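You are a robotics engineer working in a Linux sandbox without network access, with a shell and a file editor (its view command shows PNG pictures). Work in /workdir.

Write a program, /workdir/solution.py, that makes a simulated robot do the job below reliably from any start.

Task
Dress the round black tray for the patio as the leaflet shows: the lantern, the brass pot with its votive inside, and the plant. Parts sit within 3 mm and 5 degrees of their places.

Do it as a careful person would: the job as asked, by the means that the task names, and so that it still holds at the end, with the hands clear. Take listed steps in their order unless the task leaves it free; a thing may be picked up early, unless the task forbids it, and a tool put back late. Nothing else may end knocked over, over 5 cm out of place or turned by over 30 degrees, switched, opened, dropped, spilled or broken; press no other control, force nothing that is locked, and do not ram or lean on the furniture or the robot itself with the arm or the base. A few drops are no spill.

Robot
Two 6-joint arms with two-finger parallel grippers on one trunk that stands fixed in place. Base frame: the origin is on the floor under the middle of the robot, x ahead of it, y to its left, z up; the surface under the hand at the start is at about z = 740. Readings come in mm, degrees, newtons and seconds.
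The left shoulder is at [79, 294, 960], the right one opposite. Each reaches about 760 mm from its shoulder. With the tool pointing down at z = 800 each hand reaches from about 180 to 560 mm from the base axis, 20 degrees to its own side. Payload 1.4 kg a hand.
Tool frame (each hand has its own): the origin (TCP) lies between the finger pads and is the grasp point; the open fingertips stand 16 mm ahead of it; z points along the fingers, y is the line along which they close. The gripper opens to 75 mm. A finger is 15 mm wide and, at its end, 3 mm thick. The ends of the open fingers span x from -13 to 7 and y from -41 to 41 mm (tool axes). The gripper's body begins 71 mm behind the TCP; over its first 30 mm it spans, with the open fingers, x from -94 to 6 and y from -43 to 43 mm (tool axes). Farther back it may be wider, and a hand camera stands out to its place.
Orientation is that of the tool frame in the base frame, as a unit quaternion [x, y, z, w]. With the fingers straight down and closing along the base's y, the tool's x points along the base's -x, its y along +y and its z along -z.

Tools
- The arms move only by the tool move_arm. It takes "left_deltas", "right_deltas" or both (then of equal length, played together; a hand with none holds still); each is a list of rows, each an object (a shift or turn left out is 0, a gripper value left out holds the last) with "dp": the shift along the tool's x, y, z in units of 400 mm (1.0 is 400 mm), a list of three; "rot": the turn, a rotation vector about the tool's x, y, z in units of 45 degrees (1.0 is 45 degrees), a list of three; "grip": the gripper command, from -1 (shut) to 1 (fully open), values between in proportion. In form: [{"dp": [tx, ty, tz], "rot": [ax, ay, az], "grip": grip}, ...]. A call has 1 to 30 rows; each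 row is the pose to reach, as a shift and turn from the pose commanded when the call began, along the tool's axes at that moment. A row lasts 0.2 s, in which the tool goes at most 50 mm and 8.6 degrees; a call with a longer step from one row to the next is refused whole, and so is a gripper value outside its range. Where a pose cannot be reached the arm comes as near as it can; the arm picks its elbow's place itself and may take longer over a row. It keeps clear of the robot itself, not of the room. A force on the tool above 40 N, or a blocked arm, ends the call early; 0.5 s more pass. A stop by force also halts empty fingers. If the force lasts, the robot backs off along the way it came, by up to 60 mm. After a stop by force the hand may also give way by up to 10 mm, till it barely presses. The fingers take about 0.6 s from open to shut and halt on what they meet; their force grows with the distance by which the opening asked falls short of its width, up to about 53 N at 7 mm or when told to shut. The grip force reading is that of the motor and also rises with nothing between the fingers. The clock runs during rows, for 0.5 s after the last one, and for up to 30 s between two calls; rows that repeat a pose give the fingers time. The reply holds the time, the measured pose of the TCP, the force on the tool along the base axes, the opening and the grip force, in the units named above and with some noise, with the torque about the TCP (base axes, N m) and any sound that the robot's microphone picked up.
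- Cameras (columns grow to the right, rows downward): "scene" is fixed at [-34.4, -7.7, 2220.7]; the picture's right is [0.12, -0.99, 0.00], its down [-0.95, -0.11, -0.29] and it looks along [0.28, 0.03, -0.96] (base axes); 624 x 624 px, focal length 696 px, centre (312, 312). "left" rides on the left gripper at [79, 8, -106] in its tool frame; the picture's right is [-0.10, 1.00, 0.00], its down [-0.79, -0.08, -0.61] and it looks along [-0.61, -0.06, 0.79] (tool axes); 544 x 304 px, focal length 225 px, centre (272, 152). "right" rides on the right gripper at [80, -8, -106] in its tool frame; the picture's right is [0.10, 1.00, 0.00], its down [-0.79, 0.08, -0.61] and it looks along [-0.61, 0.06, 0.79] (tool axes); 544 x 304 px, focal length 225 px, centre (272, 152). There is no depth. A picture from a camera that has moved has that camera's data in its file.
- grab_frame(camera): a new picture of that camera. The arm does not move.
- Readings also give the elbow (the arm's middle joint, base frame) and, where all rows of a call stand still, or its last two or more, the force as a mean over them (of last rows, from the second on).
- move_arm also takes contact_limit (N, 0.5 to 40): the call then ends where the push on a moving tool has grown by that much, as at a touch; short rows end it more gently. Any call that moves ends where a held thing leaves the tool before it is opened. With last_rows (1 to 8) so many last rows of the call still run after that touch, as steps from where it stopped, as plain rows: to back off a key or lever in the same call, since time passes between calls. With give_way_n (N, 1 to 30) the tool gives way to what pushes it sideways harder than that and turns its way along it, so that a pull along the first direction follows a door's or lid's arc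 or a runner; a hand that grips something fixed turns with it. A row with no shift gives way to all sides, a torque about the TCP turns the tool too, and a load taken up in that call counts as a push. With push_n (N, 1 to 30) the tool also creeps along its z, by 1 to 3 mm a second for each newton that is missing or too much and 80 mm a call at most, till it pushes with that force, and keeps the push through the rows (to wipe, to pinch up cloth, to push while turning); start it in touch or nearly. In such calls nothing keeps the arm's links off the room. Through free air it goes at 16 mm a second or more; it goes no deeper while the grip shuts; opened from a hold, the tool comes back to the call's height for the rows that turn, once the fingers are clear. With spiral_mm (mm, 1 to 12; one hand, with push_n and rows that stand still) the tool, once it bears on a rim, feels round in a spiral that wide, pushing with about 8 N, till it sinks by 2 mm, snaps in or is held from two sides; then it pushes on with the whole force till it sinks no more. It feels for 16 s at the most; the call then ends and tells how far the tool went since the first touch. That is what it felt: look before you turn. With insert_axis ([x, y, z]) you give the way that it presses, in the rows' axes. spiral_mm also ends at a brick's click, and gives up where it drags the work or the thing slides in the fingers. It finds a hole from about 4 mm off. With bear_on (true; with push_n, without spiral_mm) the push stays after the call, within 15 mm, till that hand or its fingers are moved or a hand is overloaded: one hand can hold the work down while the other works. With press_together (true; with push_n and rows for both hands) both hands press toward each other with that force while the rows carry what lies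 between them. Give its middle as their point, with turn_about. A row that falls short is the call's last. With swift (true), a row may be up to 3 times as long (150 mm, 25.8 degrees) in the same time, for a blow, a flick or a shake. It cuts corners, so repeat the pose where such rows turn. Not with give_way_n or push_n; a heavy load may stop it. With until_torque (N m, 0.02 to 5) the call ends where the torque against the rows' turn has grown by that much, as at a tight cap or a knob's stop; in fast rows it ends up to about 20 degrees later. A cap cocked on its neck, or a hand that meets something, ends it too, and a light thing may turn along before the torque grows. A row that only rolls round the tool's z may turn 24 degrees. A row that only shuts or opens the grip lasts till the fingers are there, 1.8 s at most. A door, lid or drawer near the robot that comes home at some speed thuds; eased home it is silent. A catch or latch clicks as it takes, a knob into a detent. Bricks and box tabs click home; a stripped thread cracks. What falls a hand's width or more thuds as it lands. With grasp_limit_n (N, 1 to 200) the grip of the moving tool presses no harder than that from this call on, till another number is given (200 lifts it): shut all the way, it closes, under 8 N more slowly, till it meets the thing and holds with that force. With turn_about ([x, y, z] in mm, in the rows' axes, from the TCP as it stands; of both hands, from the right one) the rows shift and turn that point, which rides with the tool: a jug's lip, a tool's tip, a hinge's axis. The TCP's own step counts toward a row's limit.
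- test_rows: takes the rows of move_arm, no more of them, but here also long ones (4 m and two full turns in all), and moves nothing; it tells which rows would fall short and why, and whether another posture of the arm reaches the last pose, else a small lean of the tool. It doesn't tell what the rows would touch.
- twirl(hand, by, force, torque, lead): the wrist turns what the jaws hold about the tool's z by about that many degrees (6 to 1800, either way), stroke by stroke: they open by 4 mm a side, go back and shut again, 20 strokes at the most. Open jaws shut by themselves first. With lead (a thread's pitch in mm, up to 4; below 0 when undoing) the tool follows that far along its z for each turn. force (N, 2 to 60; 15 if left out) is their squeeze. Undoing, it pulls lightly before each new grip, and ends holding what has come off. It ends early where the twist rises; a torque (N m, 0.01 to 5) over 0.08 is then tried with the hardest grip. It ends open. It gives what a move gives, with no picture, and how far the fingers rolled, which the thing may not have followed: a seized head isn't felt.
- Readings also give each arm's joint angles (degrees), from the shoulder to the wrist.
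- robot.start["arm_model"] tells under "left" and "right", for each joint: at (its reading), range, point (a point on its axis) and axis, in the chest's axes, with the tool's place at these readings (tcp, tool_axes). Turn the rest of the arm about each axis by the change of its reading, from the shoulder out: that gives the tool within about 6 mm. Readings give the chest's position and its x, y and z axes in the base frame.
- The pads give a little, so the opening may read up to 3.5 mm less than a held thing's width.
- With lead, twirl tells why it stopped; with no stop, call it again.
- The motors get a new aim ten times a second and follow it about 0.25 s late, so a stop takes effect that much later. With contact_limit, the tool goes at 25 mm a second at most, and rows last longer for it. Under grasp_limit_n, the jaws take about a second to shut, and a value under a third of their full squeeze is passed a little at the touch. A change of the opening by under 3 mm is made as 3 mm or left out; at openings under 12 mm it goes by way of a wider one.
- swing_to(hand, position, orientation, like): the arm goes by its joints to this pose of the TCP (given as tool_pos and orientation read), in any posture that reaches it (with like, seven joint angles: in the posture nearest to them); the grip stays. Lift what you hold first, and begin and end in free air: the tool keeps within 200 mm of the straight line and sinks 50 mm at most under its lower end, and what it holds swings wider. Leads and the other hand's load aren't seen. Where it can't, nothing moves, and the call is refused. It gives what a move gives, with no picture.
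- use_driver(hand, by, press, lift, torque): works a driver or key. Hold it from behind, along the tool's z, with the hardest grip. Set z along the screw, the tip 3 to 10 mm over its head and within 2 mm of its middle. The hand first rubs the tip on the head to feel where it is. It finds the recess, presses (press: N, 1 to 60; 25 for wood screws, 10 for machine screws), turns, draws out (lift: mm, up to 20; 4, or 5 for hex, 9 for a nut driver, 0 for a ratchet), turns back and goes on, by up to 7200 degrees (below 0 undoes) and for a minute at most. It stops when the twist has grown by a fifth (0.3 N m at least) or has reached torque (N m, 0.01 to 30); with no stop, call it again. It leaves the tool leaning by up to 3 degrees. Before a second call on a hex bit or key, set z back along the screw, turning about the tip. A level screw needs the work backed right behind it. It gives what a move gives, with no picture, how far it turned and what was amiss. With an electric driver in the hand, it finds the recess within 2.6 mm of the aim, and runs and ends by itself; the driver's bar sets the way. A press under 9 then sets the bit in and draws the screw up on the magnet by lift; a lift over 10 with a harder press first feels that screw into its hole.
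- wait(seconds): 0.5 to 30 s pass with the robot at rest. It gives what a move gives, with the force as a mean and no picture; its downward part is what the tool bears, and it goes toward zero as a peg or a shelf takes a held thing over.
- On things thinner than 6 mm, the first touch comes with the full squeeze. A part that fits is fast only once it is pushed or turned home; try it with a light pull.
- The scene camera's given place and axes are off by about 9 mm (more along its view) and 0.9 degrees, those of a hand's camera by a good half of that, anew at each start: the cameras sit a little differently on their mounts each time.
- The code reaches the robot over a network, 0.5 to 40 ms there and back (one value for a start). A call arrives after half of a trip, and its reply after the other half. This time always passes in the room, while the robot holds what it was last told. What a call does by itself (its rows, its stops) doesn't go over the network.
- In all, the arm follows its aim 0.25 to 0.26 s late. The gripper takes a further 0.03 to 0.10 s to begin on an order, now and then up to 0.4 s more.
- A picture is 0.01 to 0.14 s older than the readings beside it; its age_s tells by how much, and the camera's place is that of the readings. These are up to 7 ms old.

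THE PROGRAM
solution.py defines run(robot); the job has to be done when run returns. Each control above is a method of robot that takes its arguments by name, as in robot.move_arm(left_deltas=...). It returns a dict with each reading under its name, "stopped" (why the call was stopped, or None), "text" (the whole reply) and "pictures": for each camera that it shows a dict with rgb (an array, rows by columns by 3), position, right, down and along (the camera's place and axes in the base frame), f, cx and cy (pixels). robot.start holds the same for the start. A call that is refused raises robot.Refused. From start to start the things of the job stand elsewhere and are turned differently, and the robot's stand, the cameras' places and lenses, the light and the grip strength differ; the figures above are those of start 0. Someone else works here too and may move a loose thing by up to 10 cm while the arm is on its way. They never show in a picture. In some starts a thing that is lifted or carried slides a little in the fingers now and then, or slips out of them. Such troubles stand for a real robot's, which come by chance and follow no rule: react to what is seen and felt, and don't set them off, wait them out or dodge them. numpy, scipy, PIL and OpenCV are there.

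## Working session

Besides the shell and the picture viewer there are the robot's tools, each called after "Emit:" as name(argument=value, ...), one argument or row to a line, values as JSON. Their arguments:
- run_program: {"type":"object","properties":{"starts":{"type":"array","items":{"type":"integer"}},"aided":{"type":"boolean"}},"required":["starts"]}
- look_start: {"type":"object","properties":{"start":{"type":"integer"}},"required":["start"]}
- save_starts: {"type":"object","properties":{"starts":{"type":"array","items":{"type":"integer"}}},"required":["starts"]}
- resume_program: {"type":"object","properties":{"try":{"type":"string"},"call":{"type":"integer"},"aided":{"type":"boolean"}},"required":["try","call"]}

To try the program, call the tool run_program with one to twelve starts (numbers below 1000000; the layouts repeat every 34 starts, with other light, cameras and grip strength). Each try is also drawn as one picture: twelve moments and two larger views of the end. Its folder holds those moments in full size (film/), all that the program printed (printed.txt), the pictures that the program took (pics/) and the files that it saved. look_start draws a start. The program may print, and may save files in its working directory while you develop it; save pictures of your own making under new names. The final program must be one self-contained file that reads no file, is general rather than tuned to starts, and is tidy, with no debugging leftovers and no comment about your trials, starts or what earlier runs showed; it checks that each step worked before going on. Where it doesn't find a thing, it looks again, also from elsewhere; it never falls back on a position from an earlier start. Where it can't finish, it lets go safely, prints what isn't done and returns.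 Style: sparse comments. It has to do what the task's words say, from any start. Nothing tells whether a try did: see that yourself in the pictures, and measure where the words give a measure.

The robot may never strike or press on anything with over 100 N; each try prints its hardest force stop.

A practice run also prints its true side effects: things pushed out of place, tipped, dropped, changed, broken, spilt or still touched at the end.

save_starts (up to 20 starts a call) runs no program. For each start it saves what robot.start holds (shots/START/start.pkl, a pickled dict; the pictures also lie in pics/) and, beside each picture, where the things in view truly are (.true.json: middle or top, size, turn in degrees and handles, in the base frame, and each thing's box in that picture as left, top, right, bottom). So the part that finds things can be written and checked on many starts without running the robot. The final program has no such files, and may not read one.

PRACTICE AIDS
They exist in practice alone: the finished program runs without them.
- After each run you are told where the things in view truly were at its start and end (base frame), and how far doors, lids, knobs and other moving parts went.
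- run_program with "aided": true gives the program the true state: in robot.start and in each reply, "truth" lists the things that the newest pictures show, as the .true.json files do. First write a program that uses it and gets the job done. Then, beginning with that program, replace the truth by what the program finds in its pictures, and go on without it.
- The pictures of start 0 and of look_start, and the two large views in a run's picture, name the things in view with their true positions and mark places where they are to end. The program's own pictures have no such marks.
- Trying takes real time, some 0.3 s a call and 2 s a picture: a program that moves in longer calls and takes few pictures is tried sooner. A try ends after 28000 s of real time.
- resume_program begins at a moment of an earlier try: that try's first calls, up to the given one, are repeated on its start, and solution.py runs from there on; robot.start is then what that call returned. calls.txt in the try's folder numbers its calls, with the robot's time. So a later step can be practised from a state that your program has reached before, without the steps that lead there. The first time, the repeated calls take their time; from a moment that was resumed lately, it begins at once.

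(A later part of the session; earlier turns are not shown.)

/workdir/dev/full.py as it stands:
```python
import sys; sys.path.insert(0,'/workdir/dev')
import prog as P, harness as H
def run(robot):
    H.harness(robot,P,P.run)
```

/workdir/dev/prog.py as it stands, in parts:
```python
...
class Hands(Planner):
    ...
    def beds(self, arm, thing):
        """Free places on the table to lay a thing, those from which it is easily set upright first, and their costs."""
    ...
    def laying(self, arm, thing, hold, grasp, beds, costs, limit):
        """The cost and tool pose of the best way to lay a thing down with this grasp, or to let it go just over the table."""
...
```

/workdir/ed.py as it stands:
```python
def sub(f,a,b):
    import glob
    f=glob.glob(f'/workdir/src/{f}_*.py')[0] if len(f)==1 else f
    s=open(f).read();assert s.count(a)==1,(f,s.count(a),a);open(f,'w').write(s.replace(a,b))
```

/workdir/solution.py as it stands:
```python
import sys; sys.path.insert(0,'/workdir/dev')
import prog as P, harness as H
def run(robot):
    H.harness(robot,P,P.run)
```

```bash
cd /workdir; sed -n 1,33p src/e_scene.py; sed -n 84,107p src/e_scene.py; sed -n 156,287p src/e_scene.py; sed -n 319,370p src/e_scene.py
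```

```text
# ---------------------------------------------------------------- the scene

SLIDES = (.8, (1, 1, 3), 2), (.8, (2, 2, 13), 3), (.5, (7, 7, 9), 10)
SHOVES = (.62, (5, 5, .3), (.3, .3, 4)), (.62, (12, 12, 1), (1, 1, 10))
SPRIG_RESTS = (23, [0]), (63, [0]), (45, [-20, 20, 40]), (107, [90]), (130, [0, 30, 60])
SPRIG_PROBES = np.array(
    [(r, z, 0) for r, z in ((0, 72), (0, 86), (0, 101), (0, 116), (0, 130), (12, 85), (-12, 85), (13, 102), (-13, 102), (11, 119), (-11, 119))]
    + [(0, z, 1) for z in (4, 12, 20, 28, 36, 44, 52)]
    + [(r, z, 2) for r, z in ((28, 85), (-28, 85), (28, 115), (-28, 115), (0, 145), (14, 141), (-14, 141))]
    + [(r, z, 3) for r, z in ((0, -6), (9, 15), (-9, 15), (9, 35), (-9, 35), (12, 54), (-12, 54))], float)
SLAB = Shape([(-152, 0), (152, 0), (152, 68), (-152, 68)], depth=1040), shift(z=829)
PROP = Shape([(0, 0), (193, 0), (134, 265)], depth=250)
BOARD = np.array([(20, -210, 40), (20, 210, 40), (134, 210, 265), (134, -210, 265)], float)
TRUNK = Shape([(-130, 0), (50, 0), (50, 550), (-130, 550)], depth=280), shift(z=890)


class Scene:
    """All that is known about the arms and the things, and the ways to learn more by looking."""

    def __init__(self, robot):
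        self.robot, self.belief = robot, Belief()
        self.left, self.right = self.arms = [Arm(self, name) for name in ('left', 'right')]
        self.parts = {name: Thing(self.belief, name) for name in SHAPES if name not in ('hand', 'sprig')}
        self.sprigs = [Thing(self.belief, 'sprig') for _ in HOLES]
        self.tray, self.planter, self.leaflet, self.block = (self.parts[name] for name in ('tray', 'planter', 'leaflet', 'block'))
        self.wood, self.setbacks = {}, 0
        self.random = np.random.default_rng(0)

    def known(self):
        return [thing for thing in [*self.parts.values(), *self.sprigs] if thing.T is not None]

            return inverse(lens), J

        T, J = relative()
        fit = view.fit(SHAPES['hand'], T, J @ self.belief.P @ J.T)
        dbg('hand', arm.name, fit and (fit.count, round(fit.match, 2)))
        if fit and fit.match > .6:
            self.absorb(fit, relative, sigmas(.25, .25))
            arm.hand_looks += 1

    def relative(self, arm, thing):
        """A thing's pose as an arm's camera sees it, and how that depends on the estimates."""
        camera = arm.camera()
        return inverse(camera) @ thing.pose(), both(camera).T @ (thing.jacobian() - arm.jacobian(thing.spot(), True))

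    def in_front(self, arm, thing):
        back = inverse(arm.camera())
        return [(shape, back @ T) for shape, T in self.bodies([thing])]

    def covered(self, thing):
        """Whether a part as wide as it stands or hangs close over it, and shades its edges."""
        offsets = [other.spot() - thing.spot() for other in self.parts.values()
                   if other is not thing and other.T is not None and -8 < other.shape.radius - thing.shape.radius < 40]
        return not thing.holder and any(norm(off[:2]) < 20 and -2 < off[Z] < thing.shape.height + 12 for off in offsets)

    def learn_wood(self, views):
        """The table's colour in an arm's camera, taken from around the tray."""
        found = []
        for view in views:
            ring = carry(inverse(view.camera), self.tray.spot() + circle(185, 0, np.arange(0, 6.28, .02)))
            found.extend(sample(view.rgb, pixels(ring))[view.shows(ring)])
            vars(view).pop('masks', None)
        found = np.array(found, float)
        self.wood[views[0].arm] = np.median(found[found[:, 0] > 1.4 * found[:, 2]], axis=0)

    def candidates(self, views, shape, xs, ys, z, yaws, blur, lying):
        """The likeliest poses of a shape on a grid of places, best first."""
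        x, y = grid(xs, ys)
        spots = np.c_[x, y, z + 0 * x]
        posture, marks, eye = np.eye(4), shape.paint, np.array([200., 0, 400] if yaws is None else [0, 0, 500.])
        if lying:
            posture, marks = shape.on_side, [(.6 * shape.radius, shape.radius, marks[0][2])]
            eye = np.array([-2 * shape.height, 0, shape.height / 2])
        painted, seen = np.zeros((2, len(marks) or 1, len(x)))
        for view, (k, (r, height, colour)) in itertools.product(views, enumerate(marks)):
            ring = circle(r, height, np.arange(8) * np.pi / 4)
            points = carry(inverse(view.camera), spots[:, None] + ring)
            seen[k] += view.shows(points).mean(1)
            painted[k] += (sample(self.colours(view)[colour], pixels(points), cv2.INTER_NEAREST) * (points[..., Z] > 25)).mean(1)
        paint = (painted / (seen + .15) + .05).prod(0) ** (1 / len(painted)) if marks else 1 + 0 * x
        for thing in self.known():
            if thing.name not in ('tray', 'sprig') and not thing.holder and (z == TABLE or lying):
                paint *= thing.shape.distance(carry(inverse(thing.T), spots + [0, 0, 2])) > max(shape.radius - 25, 8 if lying else -9)
        chosen = np.argsort(-paint)[:min((paint > .25).sum(), 2000 if lying else 16000)]
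        sums, edges = np.zeros((2, len(chosen), 1 if yaws is None else len(yaws))), shape.sketch(eye)
        for view, k in itertools.product(views, range(sums.shape[2])):
            sight = view.camera[:3, 3] - spots[chosen]
            facing = np.arctan2(sight[:, Y], sight[:, X]) if yaws is None else yaws[k]
            poses = inverse(view.camera) @ shift(*spots[chosen].T) @ spin(Z, facing) @ posture
            ahead = (abs(pixels(poses[:, :3, 3]) - CENTRE) < CENTRE + shape.span * FOCAL / 150).all(1) | (shape.span > 150)
            if ahead.any():
                sums[:, ahead, k] += np.clip(400 / norm(sight[ahead], axis=1), 0, 1) ** 2 * view.score(edges, poses[ahead], blur)
        scores, found = sums[0] / (sums[1] + .4) * paint[chosen, None], []
        for i in np.argsort(-scores.max(1)):
            if all(norm(spots[chosen[i]] - T[:3, 3]) > 20 for T in found):
                found.append(shift(*spots[chosen[i]]) @ spin(Z, 0 if yaws is None else yaws[scores[i].argmax()]))
                dbg('  cand', spots[chosen[i]], round(scores[i].max(), 2), round(paint[chosen[i]], 2), level=2)
                if len(found) == 4:
                    break
        return [T @ spin(Z, half_turn) @ posture for T in found for half_turn in (0, np.pi)[:1 + lying]]

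    def turn_planter(self, views, T):
        """The planter's pose, turned so that its holes lie on those in the pictures."""
        poses = T @ spin(Z, np.arange(0, 90, 3) * RAD)
        dots = np.vstack([hole + circle(r, 0, np.arange(8) * np.pi / 4) for hole in HOLES for r in (3, 6)])
        total = 0
        for view in views:
            points = carry(inverse(view.camera) @ poses, dots)
            light = view.lab[..., 0]
            rough = abs(cv2.GaussianBlur(light, (0, 0), .6) - cv2.GaussianBlur(light, (0, 0), 2.5))
            clear = ~SHAPES['planter'].hides(carry(poses, dots).reshape(-1, 3) - T[:3, 3], view.camera[:3, 3] - T[:3, 3], 6., 3.)
            total = total + (np.minimum(sample(rough, pixels(points)), 8) * view.shows(points) * clear.reshape(len(poses), -1)).sum(1)
        return poses[np.argmax(total)]

    def find(self, thing, views, z=TABLE, near=None, reach=170, lying=False, lean=0.):
        """Searches pictures for a thing: standing, leaning by about so many degrees or lying. True if it was found."""
        xs, ys, yaws, blur, doubt = np.arange(130, 860, 4.), np.arange(-660, 720, 4.), None, 1.5, 5
        if lying:
            yaws, blur = np.arange(0, 180, 12) * RAD, 2
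        elif thing is self.tray:
            xs, ys, blur, doubt = np.arange(200, 640, 8.), np.arange(-260, 340, 8.), 4, 20
        elif thing is self.leaflet:
            x, y, _ = self.tray.spot()
            xs, ys, yaws, blur = x + np.arange(160, 330, 5.), y + np.arange(-240, 240, 7.), np.arange(-18, 19, 2) * RAD, 2
        elif thing.name == 'block':
            yaws, blur = np.arange(0, 90, 9) * RAD, 2
        if near is not None:
            xs, ys = xs[abs(xs - near[X]) < reach], ys[abs(ys - near[Y]) < reach]
        thing.T, thing.holder, best = None, None, (0, None)
        sigma = sigmas((doubt, doubt, doubt / 2 + lean / 2), (doubt / 8 + lean, doubt / 8 + lean, 3 + 4 * lying))
        for T in self.candidates(views, thing.shape, xs, ys, z, yaws, blur, lying):
            if thing is self.planter and not lying:
                T = self.turn_planter(views, T)
            good, count = 0, 12
            for view in views:
                back = inverse(view.camera)
                S = both(back) * sigma ** 2 @ both(back).T
                others = [(shape, back @ there) for shape, there in self.bodies()]
                fit = norm((back @ T)[:3, 3]) < 700 and view.fit(thing.shape, back @ T, S, others)
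                if fit:
                    good, count = good + fit.match * fit.count, count + fit.count
            dbg('  try', thing.name, T[:3, 3], round(good / count, 2), count, level=2)
            merit = (good / count - .5) * (count if lying else 1)
            if merit > best[0] + .1 * (best[1] is not None):
                best = merit, T
        if best[1] is not None:
            thing.put(best[1], sigma if lying or lean else sigmas((doubt, doubt, .15), (.1, .1, 5 * (thing is not self.tray))))
            self.revisit(sorted(views, key=lambda view: norm(view.camera[:3, 3] - thing.spot())), thing)
        dbg('find', thing.name, thing.T is not None and thing.spot(), round(best[0], 2))
        return thing.T is not None

    def greenery(self, view):
        """How green each pixel is, and the height of what may hide a sprig there."""
        rgb = cv2.GaussianBlur(np.float32(view.rgb), (0, 0), .8) * np.float32(WOOD / self.wood[view.arm])
        red, green, blue = cv2.split(rgb)
        excess = (green - np.maximum(red, blue)) / (green + red + .03)
        cover = np.where(view.free > 0, 0, 2000).astype(np.float32)
        back = inverse(view.camera)
        for shape, T in self.bodies([self.tray, *self.sprigs]):
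            points = carry(T, subdivide(BOARD[[0, 1, 2, 3, 0]], 20) if shape is self.leaflet.shape else shape.skin)
            seen = carry(back, points)
            seen = seen[seen[:, Z] > 15]
            if len(seen) > 2 and shape is not PROP:
                inside = cv2.fillConvexPoly(np.zeros_like(view.free), cv2.convexHull(np.int32(pixels(seen))), 1)
                cover = np.maximum(cover, np.float32(inside * points[:, Z].max()))
                excess -= inside * (.08 * (shape is self.planter.shape) + (shape is self.leaflet.shape))
        return np.clip((excess - .03) / .09, 0, 1) * view.free, cover

    @staticmethod
    def sprig_shares(maps, middles, axes):
        """The green share of the leaves, the stem and beside each, given the leaves' middle and the way the top points."""
        total, weight = np.zeros((2, 4, len(middles)))
        for view, (green, cover) in maps:
            eye = view.camera[:3, 3]
            across = unit(np.cross(axes, eye - middles))
            points = middles[:, None] + SPRIG_PROBES[:, :1] * across[:, None] + (SPRIG_PROBES[:, 1:2] - LEAVES) * axes[:, None]
            seen = carry(inverse(view.camera), points)
            uv = pixels(seen)
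            value = sample(green, uv)
            counts = view.shows(seen) & ((value > .5) | (sample(cover, uv, cv2.INTER_NEAREST) < points[..., Z]))
            near = np.clip(400 / norm(eye - middles, axis=1), 0, 1.3) ** 2
            for k in range(4):
                group = SPRIG_PROBES[:, 2] == k
                total[k] += near * (value * counts)[:, group].mean(1)
                weight[k] += near * counts[:, group].mean(1)
        return total / (weight + .12)

    def find_sprigs(self, views, sprigs):
        """Searches pictures for these sprigs; those that do not show become unknown."""
        maps = [(view, self.greenery(view)) for view in views]
        random = np.random.default_rng(0)
        x, y = grid(np.arange(130, 870, 7.), np.arange(-700, 330, 7.))

        def erase(sprig):
            for view, (green, cover) in maps:
                seen = carry(inverse(view.camera) @ sprig.pose(), sprig.shape.skin * [1.1, 1.1, 1])
                for part in (seen[sprig.shape.skin[:, Z] > 60], seen[sprig.shape.skin[:, Z] < 65]):
                    if part[:, Z].min() > 15:
                        hull = cv2.convexHull(np.int32(pixels(part)))
                        cv2.fillConvexPoly(green, hull, 0)
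                        cv2.fillConvexPoly(cover, hull, 2000)

        def likeliest(height, rises):
            spots, total, weight = np.c_[x, y, TABLE + height + 0 * x], 0, .3
            for view, (green, cover) in maps:
                seen = carry(inverse(view.camera), spots)
                value = sample(cv2.blur(green, (7, 7)), pixels(seen))
                counts = view.shows(seen) & ((value > .4) | (sample(cover, pixels(seen), cv2.INTER_NEAREST) < spots[:, Z]))
                total, weight = total + value * counts, weight + counts
            heading, rise = grid(np.arange(0, 360, 8 if rises != [90] else 360) * RAD, np.array(rises) * RAD)
            middles = spots[np.argsort(-total / weight)[:240]][random.permutation(240)[:150 // len(rises)]].repeat(len(rise), 0)
            axes = np.tile(circle(np.cos(rise), np.sin(rise), heading), (len(middles) // len(rise), 1))
            free = [1, 1, rises != [0]]
            for mm, share, keep in ((5, .12, 25), (3, .07, 10), (1.5, .03, 3)):
                best = np.argsort(-self.sprig_score(maps, middles, axes))[:keep].repeat(600 // keep)
                middles = middles[best] + random.normal(size=(len(best), 3)) * mm * free
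                axes = unit(axes[best] + random.normal(size=(len(best), 3)) * share * free)
            scores = self.sprig_score(maps, middles, axes)
            return scores.max(), middles[scores.argmax()], axes[scores.argmax()]

        for sprig in self.sprigs:
            if sprig in sprigs:
                sprig.T = sprig.holder = None
            elif sprig.T is not None:
                erase(sprig)
        for sprig in sprigs:
            score, middle, axis = max((likeliest(*rest) for rest in SPRIG_RESTS), key=lambda found: found[0])
            dbg('sprig', middle - 32 * axis, axis, score)
            if score < .5:
                return
            if axis[Z] < .9 or not self.socket(sprig, middle):
                sprig.put(along(axis, middle - LEAVES * axis), sigmas((4, 4, 2), (1.5, 1.5, 3)) if abs(axis[Z]) < .01 else sigmas(4, 3))
            self.revisit(views, sprig)
            erase(sprig)
```

```bash
cd /workdir; python build.py final; python - <<'E'
import ast,re,collections
s=open('solution.py').read();t=ast.parse(s)
words=collections.Counter(re.findall(r'[A-Za-z_]\w*',s))
print('once:',[w for n in ast.walk(t) for w in ([n.name] if isinstance(n,(ast.FunctionDef,ast.ClassDef)) else [n.id] if isinstance(n,ast.Name) and isinstance(n.ctx,ast.Store) else [n.attr] if isinstance(n,ast.Attribute) and isinstance(n.ctx,ast.Store) else [n.arg] if isinstance(n,ast.arg) else []) if words[w]==1])
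for f in ast.walk(t):
    if isinstance(f,ast.FunctionDef):
        st={n.id for n in ast.walk(f) if isinstance(n,ast.Name) and isinstance(n.ctx,ast.Store)}|{a.arg for a in f.args.args}
        ld={n.id for n in ast.walk(f) if isinstance(n,ast.Name) and isinstance(n.ctx,ast.Load)}
        if st-ld-{'_','self'}: print(f.name,st-ld-{'_','self'})
print([l.strip() for l in s.split('\n') if '#' in l]);print(max(map(len,s.split('\n'))),len(s),'open(' in s,'truth' in s)
E
grep -n -B3 "^ *continue$" solution.py | cut -c1-140
```

```text
once: []
lay_down {'cost'}
['# ---------------------------------------------------------------- poses', '# ---------------------------------------------------------------- kinematics', '# ---------------------------------------------------------------- shapes', '# ---------------------------------------------------------------- arms', '# ---------------------------------------------------------------- seeing', '# ---------------------------------------------------------------- the scene', '# ---------------------------------------------------------------- planning', '# ---------------------------------------------------------------- handling', '# ---------------------------------------------------------------- sprigs', '# ---------------------------------------------------------------- the job', "PLAN = (7.7, -84.7), (-76.7, 35.8), (69.9, 48.3)  # the leaflet's plant, pot and lantern, from the tray's middle"]
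150 116833 False False
265-
266-        for r, z, tint, side, arc, *centre in self.rings:
267-            if plain and centre:
268:                continue
--
1399-            try:
1400-                return self.go(arm, goal, None if arm.held else OPEN)
1401-            except Trouble:
1402:                continue
--
1673-                if move(seat.depth + 6)[0] < 1 + more:
1674-                    break
1675-            if seat.depth > 12 and move(seat.depth - 6)[1] > seat.depth - 2.5:
1676:                continue
--
1842-                try:
1843-                    self.go_to_any(watcher, some)
1844-                except Trouble:
1845:                    continue
--
1940-                               lowest=lowest or (940 if x < 500 else 990), through=self.known())
1941-                views.append(self.look(arm))
1942-            except Trouble:
1943:                continue
--
2149-        planted = len(self.loose_sprigs()) < len(self.sprigs)
2150-        for lowest, seat in self.placed.items():
2151-            if lowest in self.sprigs or lowest is self.planter and planted or not self.redos_left:
2152:                continue
--
2218-                        arm.held.missed = 1
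2219-                    self.let_go(arm)
2220-            except Trouble:
2221:                continue
```

```bash
cd /workdir; python - <<'E'
from ed import sub
sub('g','''        cost, tool = self.laying(arm, thing, arm.hold, grasp, beds[:400], costs[:400], np.inf)
''','''        tool = self.laying(arm, thing, arm.hold, grasp, beds[:400], costs[:400], np.inf)[1]
''')
E
python build.py final; cp -r src tmp/src_032; cp solution.py tmp/solution_032.py; python -c "import solution" && echo imports; sed -n 1868,1903p solution.py
```

```text
imports
        self.leave_upright(arm, seat, self.aim(arm, tool, seat.spot()))
        view = self.look(watcher, self.planter, sprig)
        self.park(watcher)
        return view

    def leave_upright(self, arm, seat, tool):
        """A sprig may tip to any side in its hole. So it is let go leaning toward the hand, and then nudged upright."""
        sprig, ahead, drift = arm.held, unit(tool[:3, 2] * [1, 1, 0]), np.zeros(3)

        def fork(depth):
            """The tool pose in which the half-shut fingertips are this deep in the leaves of an upright sprig."""
            return pose(tool[:3, :3], seat.spot() + [0, 0, 108] + (depth - 16) * ahead) @ shift(*-FINGERTIP)

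        pivot = seat.spot() + [0, 0, SPRIG_DEPTH / 2]
        with contextlib.suppress(Trouble):
            arm.glide(pose(turn(3.3 * RAD * np.cross(ahead, UP)), pivot) @ shift(*-pivot - [0, 0, .5]) @ tool, touching=True)
        sprig.hand_to(None)
        arm.grip(arm.hold.width + 13)
        arm.hold = None
        self.socket(sprig, seat.spot())
        arm.glide(fork(-14), 4.)
        arm.grip(32)
        self.look(arm, self.planter)
        for depth in -3.5, .2, .2, .2:
            arm.glide(shift(*-drift) @ fork(depth))
            self.look(arm, self.planter)
            off = gap(arm.tool() @ shift(*FINGERTIP), fork(depth) @ shift(*FINGERTIP))[:3]
            if depth + off @ ahead > -.7:
                break
            drift += .6 * np.clip(off, -2.5, 2.5)
        arm.glide(arm.tool() @ shift(z=-25), 4.)

    def shows_planted(self, sprig, views):
        """Whether a sprig shows in its hole: in these pictures, or else in closer ones."""
        if any(self.leafy(view, sprig) for view in views):
            return True
```

Emit:
run_program(
  starts=[300,301,302,303,304,305,306,307,308,309],
)

```text
start 300: the program ran to its end; ended at 1096 s after 616 calls; force stops 0; side effects: none; picture: runs/032_start300/film.png
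truly, at the start (base frame, mm): round tray middle [364.0, 39.0, 750.0], turned -86.0 degrees; lantern base middle [277.0, 305.0, 754.0], turned -95.0 degrees; battery candle middle [489.0, 311.0, 785.0], turned 152.0 degrees; lattice sleeve middle [402.0, 455.0, 815.0], turned -69.0 degrees; lantern lid middle [216.0, 443.0, 761.0], turned -91.0 degrees; brass pot middle [222.0, -235.0, 771.0], turned -88.0 degrees; scented votive middle [409.0, 339.0, 762.0], turned -137.0 degrees; pot lid middle [220.0, -398.0, 762.0], turned -100.0 degrees; round planter middle [404.0, -218.0, 789.0], turned -89.0 degrees; boxwood sprig middle [544.0, -339.0, 763.0], turned -97.0 degrees; boxwood sprig middle [344.0, -442.0, 762.0], turned -106.0 degrees; boxwood sprig middle [444.0, -473.0, 763.0], turned 100.0 degrees; boxwood sprig middle [641.0, -186.0, 762.0], turned -136.0 degrees; sprig block middle [418.0, -353.0, 760.0], turned -84.0 degrees; face panel middle [280.0, -620.0, 756.0], turned -90.0 degrees; panel rest middle [280.0, -620.0, 746.0], turned -90.0 degrees
truly, at the end (base frame, mm): round tray middle [364.0, 39.0, 750.0], turned -86.0 degrees; lantern base middle [433.0, 88.0, 759.0], turned -95.0 degrees; battery candle middle [434.0, 87.0, 797.0], turned 120.0 degrees; lattice sleeve middle [434.0, 87.0, 827.0], turned -120.0 degrees; lantern lid middle [432.0, 87.0, 916.0], turned -71.0 degrees; brass pot middle [287.0, 76.0, 776.0], turned -70.0 degrees; pot lid middle [286.0, 76.0, 822.0], turned -99.0 degrees; round planter middle [370.0, -46.0, 794.0], turned -91.0 degrees; boxwood sprig middle [346.0, -21.0, 858.0], turned 34.0 degrees; boxwood sprig middle [394.0, -70.0, 858.0], turned 113.0 degrees; boxwood sprig middle [395.0, -21.0, 858.0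], turned -176.0 degrees; boxwood sprig middle [347.0, -70.0, 858.0], turned -54.0 degrees; face panel middle [280.0, -620.0, 756.0], turned -90.0 degrees; panel rest middle [280.0, -620.0, 746.0], turned -90.0 degrees; time plate middle [320.0, 695.0, 758.0], turned -90.0 degrees; day plate middle [385.0, 670.0, 758.0], turned -90.0 degrees
The tray is dressed.

start 301: the program ran to its end; ended at 1197 s after 676 calls; force stops 0; side effects: none; picture: runs/032_start301/film.png
truly, at the start (base frame, mm): round tray middle [324.0, -9.0, 750.0], turned -92.0 degrees; lantern base middle [224.0, 245.0, 754.0], turned 180.0 degrees; battery candle middle [335.0, 305.0, 785.0], turned -86.0 degrees; lattice sleeve middle [498.0, 379.0, 815.0], turned 58.0 degrees; lantern lid middle [216.0, 413.0, 761.0], turned -13.0 degrees; brass pot middle [228.0, -260.0, 771.0], turned -86.0 degrees; scented votive middle [519.0, 199.0, 762.0], turned 165.0 degrees; pot lid middle [244.0, -399.0, 762.0], turned -88.0 degrees; round planter middle [382.0, -265.0, 789.0], turned -87.0 degrees; boxwood sprig middle [269.0, -519.0, 762.0], turned -110.0 degrees; boxwood sprig middle [524.0, -414.0, 762.0], turned 158.0 degrees; boxwood sprig middle [493.0, -207.0, 762.0], turned -174.0 degrees; boxwood sprig middle [450.0, -450.0, 815.0], turned -90.0 degrees; sprig block middle [410.0, -410.0, 760.0], turned -90.0 degrees; tray leaflet middle [698.0, 6.0, 873.0], turned -94.0 degrees
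truly, at the end (base frame, mm): round tray middle [324.0, -9.0, 750.0], turned -92.0 degrees; lantern base middle [394.0, 39.0, 759.0], turned -120.0 degrees; battery candle middle [394.0, 39.0, 797.0], turned -125.0 degrees; lattice sleeve middle [394.0, 40.0, 827.0], turned 2.0 degrees; lantern lid middle [394.0, 39.0, 916.0], turned 8.0 degrees; brass pot middle [248.0, 26.0, 776.0], turned -52.0 degrees; pot lid middle [247.0, 26.0, 822.0], turned 22.0 degrees; round planter middle [331.0, -95.0, 794.0], turned -90.0 degrees; boxwood sprig middle [304.0, -72.0, 858.0], turned 136.0 degrees; boxwood sprig middle [355.0, -70.0, 858.0], turned 139.0 degrees; boxwood sprig middle [357.0, -118.0, 858.0], turned 144.0 degrees; boxwood sprig middle [307.0, -118.0, 858.0], turned -27.0 degrees; face panel middle [280.0, -670.0, 756.0], turned -90.0 degrees; time plate middle [320.0, 645.0, 758.0], turned -90.0 degrees; panel rest middle [280.0, -670.0, 746.0], turned -90.0 degrees; day plate middle [385.0, 620.0, 758.0], turned -90.0 degrees
The tray is dressed.

start 302: the program ran to its end; ended at 1204 s after 665 calls; force stops 0; side effects: none; picture: runs/032_start302/film.png
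truly, at the start (base frame, mm): round tray middle [345.0, 45.0, 750.0], turned -90.0 degrees; lantern base middle [212.0, 311.0, 754.0], turned -83.0 degrees; battery candle middle [497.0, 429.0, 785.0], turned -118.0 degrees; lattice sleeve middle [403.0, 307.0, 815.0], turned -155.0 degrees; lantern lid middle [286.0, 472.0, 761.0], turned -52.0 degrees; brass pot middle [227.0, -211.0, 771.0], turned -90.0 degrees; scented votive middle [553.0, 293.0, 762.0], turned -135.0 degrees; pot lid middle [222.0, -348.0, 762.0], turned -78.0 degrees; round planter middle [371.0, -214.0, 789.0], turned 104.0 degrees; boxwood sprig middle [344.0, -355.0, 802.0], turned -32.0 degrees; boxwood sprig middle [453.0, -321.0, 815.0], turned -90.0 degrees; boxwood sprig middle [386.0, -467.0, 762.0], turned -55.0 degrees; boxwood sprig middle [641.0, -369.0, 762.0], turned -53.0 degrees; sprig block middle [410.0, -360.0, 760.0], turned -90.0 degrees; day plate middle [385.0, 670.0, 758.0], turned -90.0 degrees; time plate middle [320.0, 695.0, 758.0], turned -90.0 degrees
truly, at the end (base frame, mm): round tray middle [345.0, 45.0, 750.0], turned -90.0 degrees; lantern base middle [414.0, 94.0, 759.0], turned -94.0 degrees; lattice sleeve middle [415.0, 94.0, 827.0], turned 173.0 degrees; lantern lid middle [414.0, 94.0, 916.0], turned -120.0 degrees; brass pot middle [268.0, 81.0, 776.0], turned -65.0 degrees; pot lid middle [267.0, 80.0, 822.0], turned 174.0 degrees; round planter middle [351.0, -39.0, 794.0], turned 90.0 degrees; boxwood sprig middle [376.0, -13.0, 858.0], turned 55.0 degrees; boxwood sprig middle [327.0, -63.0, 858.0], turned -39.0 degrees; boxwood sprig middle [327.0, -14.0, 858.0], turned 134.0 degrees; boxwood sprig middle [377.0, -62.0, 858.0], turned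 144.0 degrees; face panel middle [280.0, -620.0, 756.0], turned -90.0 degrees; panel rest middle [280.0, -620.0, 746.0], turned -90.0 degrees; day plate middle [385.0, 670.0, 758.0], turned -90.0 degrees; letterbox hatch middle [420.0, -620.0, 753.0], turned -90.0 degrees; sprig block middle [410.0, -360.0, 760.0], turned -90.0 degrees
The tray is dressed.

start 303: the program ran to its end; ended at 1233 s after 690 calls; force stops 0; side effects: none; picture: runs/032_start303/film.png
truly, at the start (base frame, mm): round tray middle [395.0, 145.0, 750.0], turned -90.0 degrees; lantern base middle [292.0, 409.0, 754.0], turned -97.0 degrees; battery candle middle [462.0, 368.0, 785.0], turned -27.0 degrees; lattice sleeve middle [519.0, 515.0, 815.0], turned -180.0 degrees; lantern lid middle [314.0, 568.0, 761.0], turned 97.0 degrees; brass pot middle [303.0, -122.0, 771.0], turned -87.0 degrees; scented votive middle [548.0, 399.0, 762.0], turned 31.0 degrees; pot lid middle [304.0, -293.0, 762.0], turned 92.0 degrees; round planter middle [453.0, -120.0, 789.0], turned -83.0 degrees; boxwood sprig middle [598.0, -325.0, 763.0], turned -4.0 degrees; boxwood sprig middle [636.0, -223.0, 763.0], turned -135.0 degrees; boxwood sprig middle [686.0, -138.0, 762.0], turned -162.0 degrees; boxwood sprig middle [552.0, -445.0, 763.0], turned 10.0 degrees; face panel middle [330.0, -520.0, 756.0], turned -90.0 degrees; panel rest middle [330.0, -520.0, 746.0], turned -90.0 degrees; letterbox hatch middle [470.0, -520.0, 753.0], turned -90.0 degrees
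truly, at the end (base frame, mm): round tray middle [395.0, 145.0, 750.0], turned -90.0 degrees; lantern base middle [464.0, 194.0, 759.0], turned -141.0 degrees; lattice sleeve middle [464.0, 194.0, 827.0], turned 148.0 degrees; lantern lid middle [464.0, 193.0, 916.0], turned 72.0 degrees; brass pot middle [317.0, 180.0, 776.0], turned -42.0 degrees; pot lid middle [317.0, 180.0, 822.0], turned 124.0 degrees; round planter middle [405.0, 60.0, 794.0], turned -89.0 degrees; boxwood sprig middle [430.0, 85.0, 858.0], turned 112.0 degrees; boxwood sprig middle [430.0, 36.0, 858.0], turned -94.0 degrees; boxwood sprig middle [382.0, 82.0, 858.0], turned 127.0 degrees; boxwood sprig middle [382.0, 35.0, 858.0], turned -110.0 degrees; face panel middle [330.0, -520.0, 756.0], turned -90.0 degrees; panel rest middle [330.0, -520.0, 746.0], turned -90.0 degrees; letterbox hatch middle [470.0, -520.0, 753.0], turned -90.0 degrees; time plate middle [370.0, 795.0, 758.0], turned -90.0 degrees
The tray is dressed.

start 304: the program ran to its end; ended at 1162 s after 653 calls; force stops 0; side effects: pt block was pushed out of place; picture: runs/032_start304/film.png
truly, at the start (base frame, mm): round tray middle [437.0, -22.0, 750.0], turned 92.0 degrees; lantern base middle [316.0, 235.0, 754.0], turned -81.0 degrees; battery candle middle [448.0, 211.0, 785.0], turned 4.0 degrees; lattice sleeve middle [618.0, 359.0, 815.0], turned -17.0 degrees; lantern lid middle [324.0, 409.0, 761.0], turned -78.0 degrees; brass pot middle [293.0, -275.0, 771.0], turned -94.0 degrees; scented votive middle [572.0, 194.0, 762.0], turned 100.0 degrees; pot lid middle [286.0, -408.0, 762.0], turned -92.0 degrees; round planter middle [452.0, -271.0, 789.0], turned -88.0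 degrees; boxwood sprig middle [559.0, -469.0, 763.0], turned -143.0 degrees; boxwood sprig middle [700.0, -347.0, 762.0], turned -56.0 degrees; boxwood sprig middle [421.0, -489.0, 802.0], turned 156.0 degrees; boxwood sprig middle [280.0, -508.0, 762.0], turned 139.0 degrees; time plate middle [370.0, 645.0, 758.0], turned -90.0 degrees; day plate middle [435.0, 620.0, 758.0], turned -90.0 degrees; sprig block middle [439.0, -443.0, 760.0], turned -91.0 degrees
truly, at the end (base frame, mm): round tray middle [437.0, -22.0, 750.0], turned 92.0 degrees; lantern base middle [506.0, 26.0, 759.0], turned -100.0 degrees; lattice sleeve middle [505.0, 27.0, 827.0], turned -52.0 degrees; lantern lid middle [506.0, 26.0, 916.0], turned -137.0 degrees; brass pot middle [358.0, 13.0, 776.0], turned -84.0 degrees; pot lid middle [358.0, 12.0, 822.0], turned -2.0 degrees; round planter middle [444.0, -108.0, 794.0], turned -90.0 degrees; boxwood sprig middle [420.0, -85.0, 858.0], turned 93.0 degrees; boxwood sprig middle [420.0, -132.0, 858.0], turned -52.0 degrees; boxwood sprig middle [470.0, -86.0, 858.0], turned 75.0 degrees; boxwood sprig middle [469.0, -132.0, 858.0], turned -164.0 degrees; face panel middle [330.0, -670.0, 756.0], turned -90.0 degrees; sprig block middle [389.0, -465.0, 760.0], turned -57.0 degrees; time plate middle [370.0, 645.0, 758.0], turned -90.0 degrees; panel rest middle [330.0, -670.0, 746.0], turned -90.0 degrees; day plate middle [435.0, 620.0, 758.0], turned -90.0 degrees
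The tray is dressed.

start 305: the program ran to its end; ended at 1065 s after 579 calls; force stops 0; side effects: none; picture: runs/032_start305/film.png
truly, at the start (base frame, mm): round tray middle [443.0, 87.0, 750.0], turned -91.0 degrees; lantern base middle [293.0, 337.0, 754.0], turned -83.0 degrees; battery candle middle [598.0, 406.0, 785.0], turned -110.0 degrees; lattice sleeve middle [472.0, 511.0, 815.0], turned 79.0 degrees; lantern lid middle [278.0, 498.0, 761.0], turned -91.0 degrees; brass pot middle [283.0, -163.0, 771.0], turned -81.0 degrees; scented votive middle [424.0, 315.0, 762.0], turned 87.0 degrees; pot lid middle [266.0, -301.0, 762.0], turned -83.0 degrees; round planter middle [450.0, -167.0, 789.0], turned -90.0 degrees; boxwood sprig middle [676.0, -183.0, 762.0], turned 162.0 degrees; boxwood sprig middle [442.0, -418.0, 762.0], turned 121.0 degrees; boxwood sprig middle [420.0, -263.0, 803.0], turned 93.0 degrees; boxwood sprig middle [626.0, -139.0, 762.0], turned -44.0 degrees; face panel middle [330.0, -570.0, 756.0], turned -90.0 degrees; panel rest middle [330.0, -570.0, 746.0], turned -90.0 degrees; sprig block middle [460.0, -310.0, 760.0], turned -90.0 degrees
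truly, at the end (base frame, mm): round tray middle [443.0, 87.0, 750.0], turned -91.0 degrees; lantern base middle [513.0, 134.0, 759.0], turned -114.0 degrees; lattice sleeve middle [512.0, 134.0, 827.0], turned 35.0 degrees; lantern lid middle [512.0, 135.0, 916.0], turned -162.0 degrees; brass pot middle [366.0, 123.0, 776.0], turned -46.0 degrees; pot lid middle [365.0, 122.0, 822.0], turned 27.0 degrees; round planter middle [451.0, 1.0, 794.0], turned -90.0 degrees; boxwood sprig middle [475.0, 26.0, 858.0], turned -114.0 degrees; boxwood sprig middle [427.0, 26.0, 858.0], turned 126.0 degrees; boxwood sprig middle [475.0, -23.0, 858.0], turned 85.0 degrees; boxwood sprig middle [426.0, -23.0, 858.0], turned 178.0 degrees; face panel middle [330.0, -570.0, 756.0], turned -90.0 degrees; panel rest middle [330.0, -570.0, 746.0], turned -90.0 degrees; time plate middle [370.0, 745.0, 758.0], turned -90.0 degrees; letterbox hatch middle [470.0, -570.0, 753.0], turned -90.0 degrees
The tray is dressed.

start 306: the program ran to its end; ended at 1172 s after 638 calls; force stops 0; side effects: none; picture: runs/032_start306/film.png
truly, at the start (base frame, mm): round tray middle [345.0, 45.0, 750.0], turned -90.0 degrees; lantern base middle [237.0, 296.0, 754.0], turned -89.0 degrees; battery candle middle [556.0, 370.0, 785.0], turned -37.0 degrees; lattice sleeve middle [396.0, 442.0, 815.0], turned -142.0 degrees; lantern lid middle [202.0, 462.0, 761.0], turned -90.0 degrees; brass pot middle [224.0, -193.0, 771.0], turned 2.0 degrees; scented votive middle [367.0, 277.0, 762.0], turned 28.0 degrees; pot lid middle [239.0, -432.0, 762.0], turned -163.0 degrees; round planter middle [368.0, -211.0, 789.0], turned -20.0 degrees; boxwood sprig middle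 [595.0, -375.0, 763.0], turned 6.0 degrees; boxwood sprig middle [574.0, -221.0, 762.0], turned 127.0 degrees; boxwood sprig middle [203.0, -292.0, 762.0], turned 39.0 degrees; boxwood sprig middle [528.0, -315.0, 763.0], turned -135.0 degrees; sprig block middle [410.0, -360.0, 760.0], turned -90.0 degrees; face panel middle [280.0, -620.0, 756.0], turned -90.0 degrees; panel rest middle [280.0, -620.0, 746.0], turned -90.0 degrees
truly, at the end (base frame, mm): round tray middle [345.0, 45.0, 750.0], turned -90.0 degrees; lantern base middle [415.0, 94.0, 759.0], turned -59.0 degrees; lattice sleeve middle [414.0, 94.0, 827.0], turned 162.0 degrees; lantern lid middle [413.0, 94.0, 916.0], turned 160.0 degrees; brass pot middle [268.0, 80.0, 776.0], turned 58.0 degrees; pot lid middle [268.0, 80.0, 822.0], turned -43.0 degrees; round planter middle [352.0, -40.0, 794.0], turned 0.0 degrees; boxwood sprig middle [376.0, -65.0, 858.0], turned 129.0 degrees; boxwood sprig middle [328.0, -64.0, 858.0], turned 144.0 degrees; boxwood sprig middle [376.0, -15.0, 858.0], turned 142.0 degrees; boxwood sprig middle [329.0, -14.0, 858.0], turned 127.0 degrees; face panel middle [280.0, -620.0, 756.0], turned -90.0 degrees; panel rest middle [280.0, -620.0, 746.0], turned -90.0 degrees; time plate middle [320.0, 695.0, 758.0], turned -90.0 degrees; day plate middle [385.0, 670.0, 758.0], turned -90.0 degrees; sprig block middle [410.0, -360.0, 760.0], turned -90.0 degrees
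The tray is dressed.

start 307: the program ran to its end; ended at 1198 s after 646 calls; force stops 0; side effects: none; picture: runs/032_start307/film.png
truly, at the start (base frame, mm): round tray middle [443.0, 54.0, 750.0], turned -91.0 degrees; lantern base middle [298.0, 307.0, 754.0], turned -91.0 degrees; battery candle middle [500.0, 277.0, 785.0], turned 44.0 degrees; lattice sleeve middle [545.0, 404.0, 815.0], turned -59.0 degrees; lantern lid middle [286.0, 465.0, 761.0], turned -88.0 degrees; brass pot middle [299.0, -192.0, 771.0], turned 88.0 degrees; scented votive middle [427.0, 396.0, 762.0], turned -7.0 degrees; pot lid middle [300.0, -413.0, 762.0], turned 165.0 degrees; round planter middle [691.0, -277.0, 789.0], turned 142.0 degrees; boxwood sprig middle [446.0, -246.0, 762.0], turned 108.0 degrees; boxwood sprig middle [536.0, -154.0, 762.0], turned -86.0 degrees; boxwood sprig middle [430.0, -465.0, 762.0], turned 116.0 degrees; boxwood sprig middle [656.0, -466.0, 762.0], turned -140.0 degrees; face panel middle [330.0, -620.0, 756.0], turned -90.0 degrees; panel rest middle [330.0, -620.0, 746.0], turned -90.0 degrees; sprig block middle [460.0, -360.0, 760.0], turned -90.0 degrees
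truly, at the end (base frame, mm): round tray middle [443.0, 54.0, 750.0], turned -91.0 degrees; lantern base middle [512.0, 102.0, 759.0], turned -131.0 degrees; lattice sleeve middle [513.0, 102.0, 827.0], turned -90.0 degrees; lantern lid middle [512.0, 102.0, 916.0], turned -158.0 degrees; brass pot middle [366.0, 90.0, 776.0], turned 101.0 degrees; pot lid middle [366.0, 91.0, 822.0], turned -125.0 degrees; round planter middle [451.0, -30.0, 794.0], turned 180.0 degrees; boxwood sprig middle [476.0, -5.0, 858.0], turned 144.0 degrees; boxwood sprig middle [476.0, -54.0, 858.0], turned 179.0 degrees; boxwood sprig middle [427.0, -54.0, 858.0], turned -148.0 degrees; boxwood sprig middle [428.0, -8.0, 858.0], turned 127.0 degrees; face panel middle [330.0, -620.0, 756.0], turned -90.0 degrees; panel rest middle [330.0, -620.0, 746.0], turned -90.0 degrees; time plate middle [370.0, 695.0, 758.0], turned -90.0 degrees; day plate middle [435.0, 670.0, 758.0], turned -90.0 degrees
The tray is dressed.

start 308: the program ran to its end; ended at 1601 s after 864 calls; force stops 0; side effects: none; picture: runs/032_start308/film.png
truly, at the start (base frame, mm): round tray middle [338.0, -26.0, 750.0], turned 0.0 degrees; lantern base middle [239.0, 254.0, 754.0], turned -97.0 degrees; battery candle middle [402.0, 330.0, 785.0], turned -40.0 degrees; lattice sleeve middle [569.0, 349.0, 815.0], turned -143.0 degrees; lantern lid middle [283.0, 460.0, 761.0], turned -152.0 degrees; brass pot middle [244.0, -311.0, 771.0], turned 26.0 degrees; scented votive middle [376.0, 192.0, 762.0], turned 18.0 degrees; pot lid middle [209.0, -465.0, 762.0], turned -172.0 degrees; round planter middle [405.0, -260.0, 789.0], turned -90.0 degrees; boxwood sprig middle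 [568.0, -281.0, 762.0], turned 34.0 degrees; boxwood sprig middle [532.0, -402.0, 762.0], turned -136.0 degrees; boxwood sprig middle [334.0, -510.0, 763.0], turned 1.0 degrees; boxwood sprig middle [529.0, -506.0, 762.0], turned -91.0 degrees; sprig block middle [410.0, -410.0, 760.0], turned -90.0 degrees; face panel middle [280.0, -670.0, 756.0], turned -90.0 degrees; panel rest middle [280.0, -670.0, 746.0], turned -90.0 degrees
truly, at the end (base frame, mm): round tray middle [338.0, -26.0, 750.0], turned 0.0 degrees; lantern base middle [407.0, 23.0, 759.0], turned -72.0 degrees; lattice sleeve middle [407.0, 23.0, 827.0], turned -132.0 degrees; lantern lid middle [407.0, 23.0, 916.0], turned 128.0 degrees; brass pot middle [261.0, 8.0, 776.0], turned 54.0 degrees; pot lid middle [260.0, 9.0, 822.0], turned -42.0 degrees; round planter middle [345.0, -111.0, 794.0], turned -90.0 degrees; boxwood sprig middle [370.0, -135.0, 858.0], turned 143.0 degrees; boxwood sprig middle [319.0, -138.0, 858.0], turned 112.0 degrees; boxwood sprig middle [370.0, -86.0, 858.0], turned 150.0 degrees; boxwood sprig middle [322.0, -88.0, 858.0], turned 94.0 degrees; face panel middle [280.0, -670.0, 756.0], turned -90.0 degrees; panel rest middle [280.0, -670.0, 746.0], turned -90.0 degrees; time plate middle [320.0, 645.0, 758.0], turned -90.0 degrees; day plate middle [385.0, 620.0, 758.0], turned -90.0 degrees; sprig block middle [410.0, -410.0, 760.0], turned -90.0 degrees
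The tray is dressed.

start 309: the program ran to its end; ended at 1346 s after 775 calls; force stops 0; side effects: none; picture: runs/032_start309/film.png
truly, at the start (base frame, mm): round tray middle [431.0, 102.0, 750.0], turned -91.0 degrees; lantern base middle [422.0, 347.0, 754.0], turned -91.0 degrees; battery candle middle [538.0, 385.0, 785.0], turned -35.0 degrees; lattice sleeve middle [488.0, 507.0, 815.0], turned -89.0 degrees; lantern lid middle [315.0, 521.0, 761.0], turned -94.0 degrees; brass pot middle [326.0, -154.0, 771.0], turned -113.0 degrees; scented votive middle [649.0, 435.0, 762.0], turned 28.0 degrees; pot lid middle [312.0, -298.0, 762.0], turned -82.0 degrees; round planter middle [493.0, -150.0, 789.0], turned 109.0 degrees; boxwood sprig middle [773.0, -304.0, 763.0], turned 23.0 degrees; boxwood sprig middle [671.0, -106.0, 765.0], turned 164.0 degrees; boxwood sprig middle [468.0, -412.0, 762.0], turned -97.0 degrees; boxwood sprig middle [327.0, -405.0, 762.0], turned -15.0 degrees; face panel middle [380.0, -570.0, 756.0], turned -90.0 degrees; panel rest middle [380.0, -570.0, 746.0], turned -90.0 degrees; time plate middle [420.0, 745.0, 758.0], turned -90.0 degrees
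truly, at the end (base frame, mm): round tray middle [431.0, 102.0, 750.0], turned -91.0 degrees; lantern base middle [501.0, 150.0, 759.0], turned -121.0 degrees; battery candle middle [502.0, 151.0, 797.0], turned -62.0 degrees; lattice sleeve middle [501.0, 150.0, 827.0], turned 175.0 degrees; lantern lid middle [501.0, 149.0, 916.0], turned -154.0 degrees; brass pot middle [355.0, 138.0, 776.0], turned -82.0 degrees; pot lid middle [355.0, 139.0, 822.0], turned -42.0 degrees; round planter middle [440.0, 17.0, 794.0], turned 90.0 degrees; boxwood sprig middle [416.0, 41.0, 858.0], turned -45.0 degrees; boxwood sprig middle [416.0, -7.0, 858.0], turned -180.0 degrees; boxwood sprig middle [464.0, -7.0, 858.0], turned 145.0 degrees; boxwood sprig middle [465.0, 42.0, 858.0], turned 90.0 degrees; face panel middle [380.0, -570.0, 756.0], turned -90.0 degrees; panel rest middle [380.0, -570.0, 746.0], turned -90.0 degrees
The tray is dressed.
```

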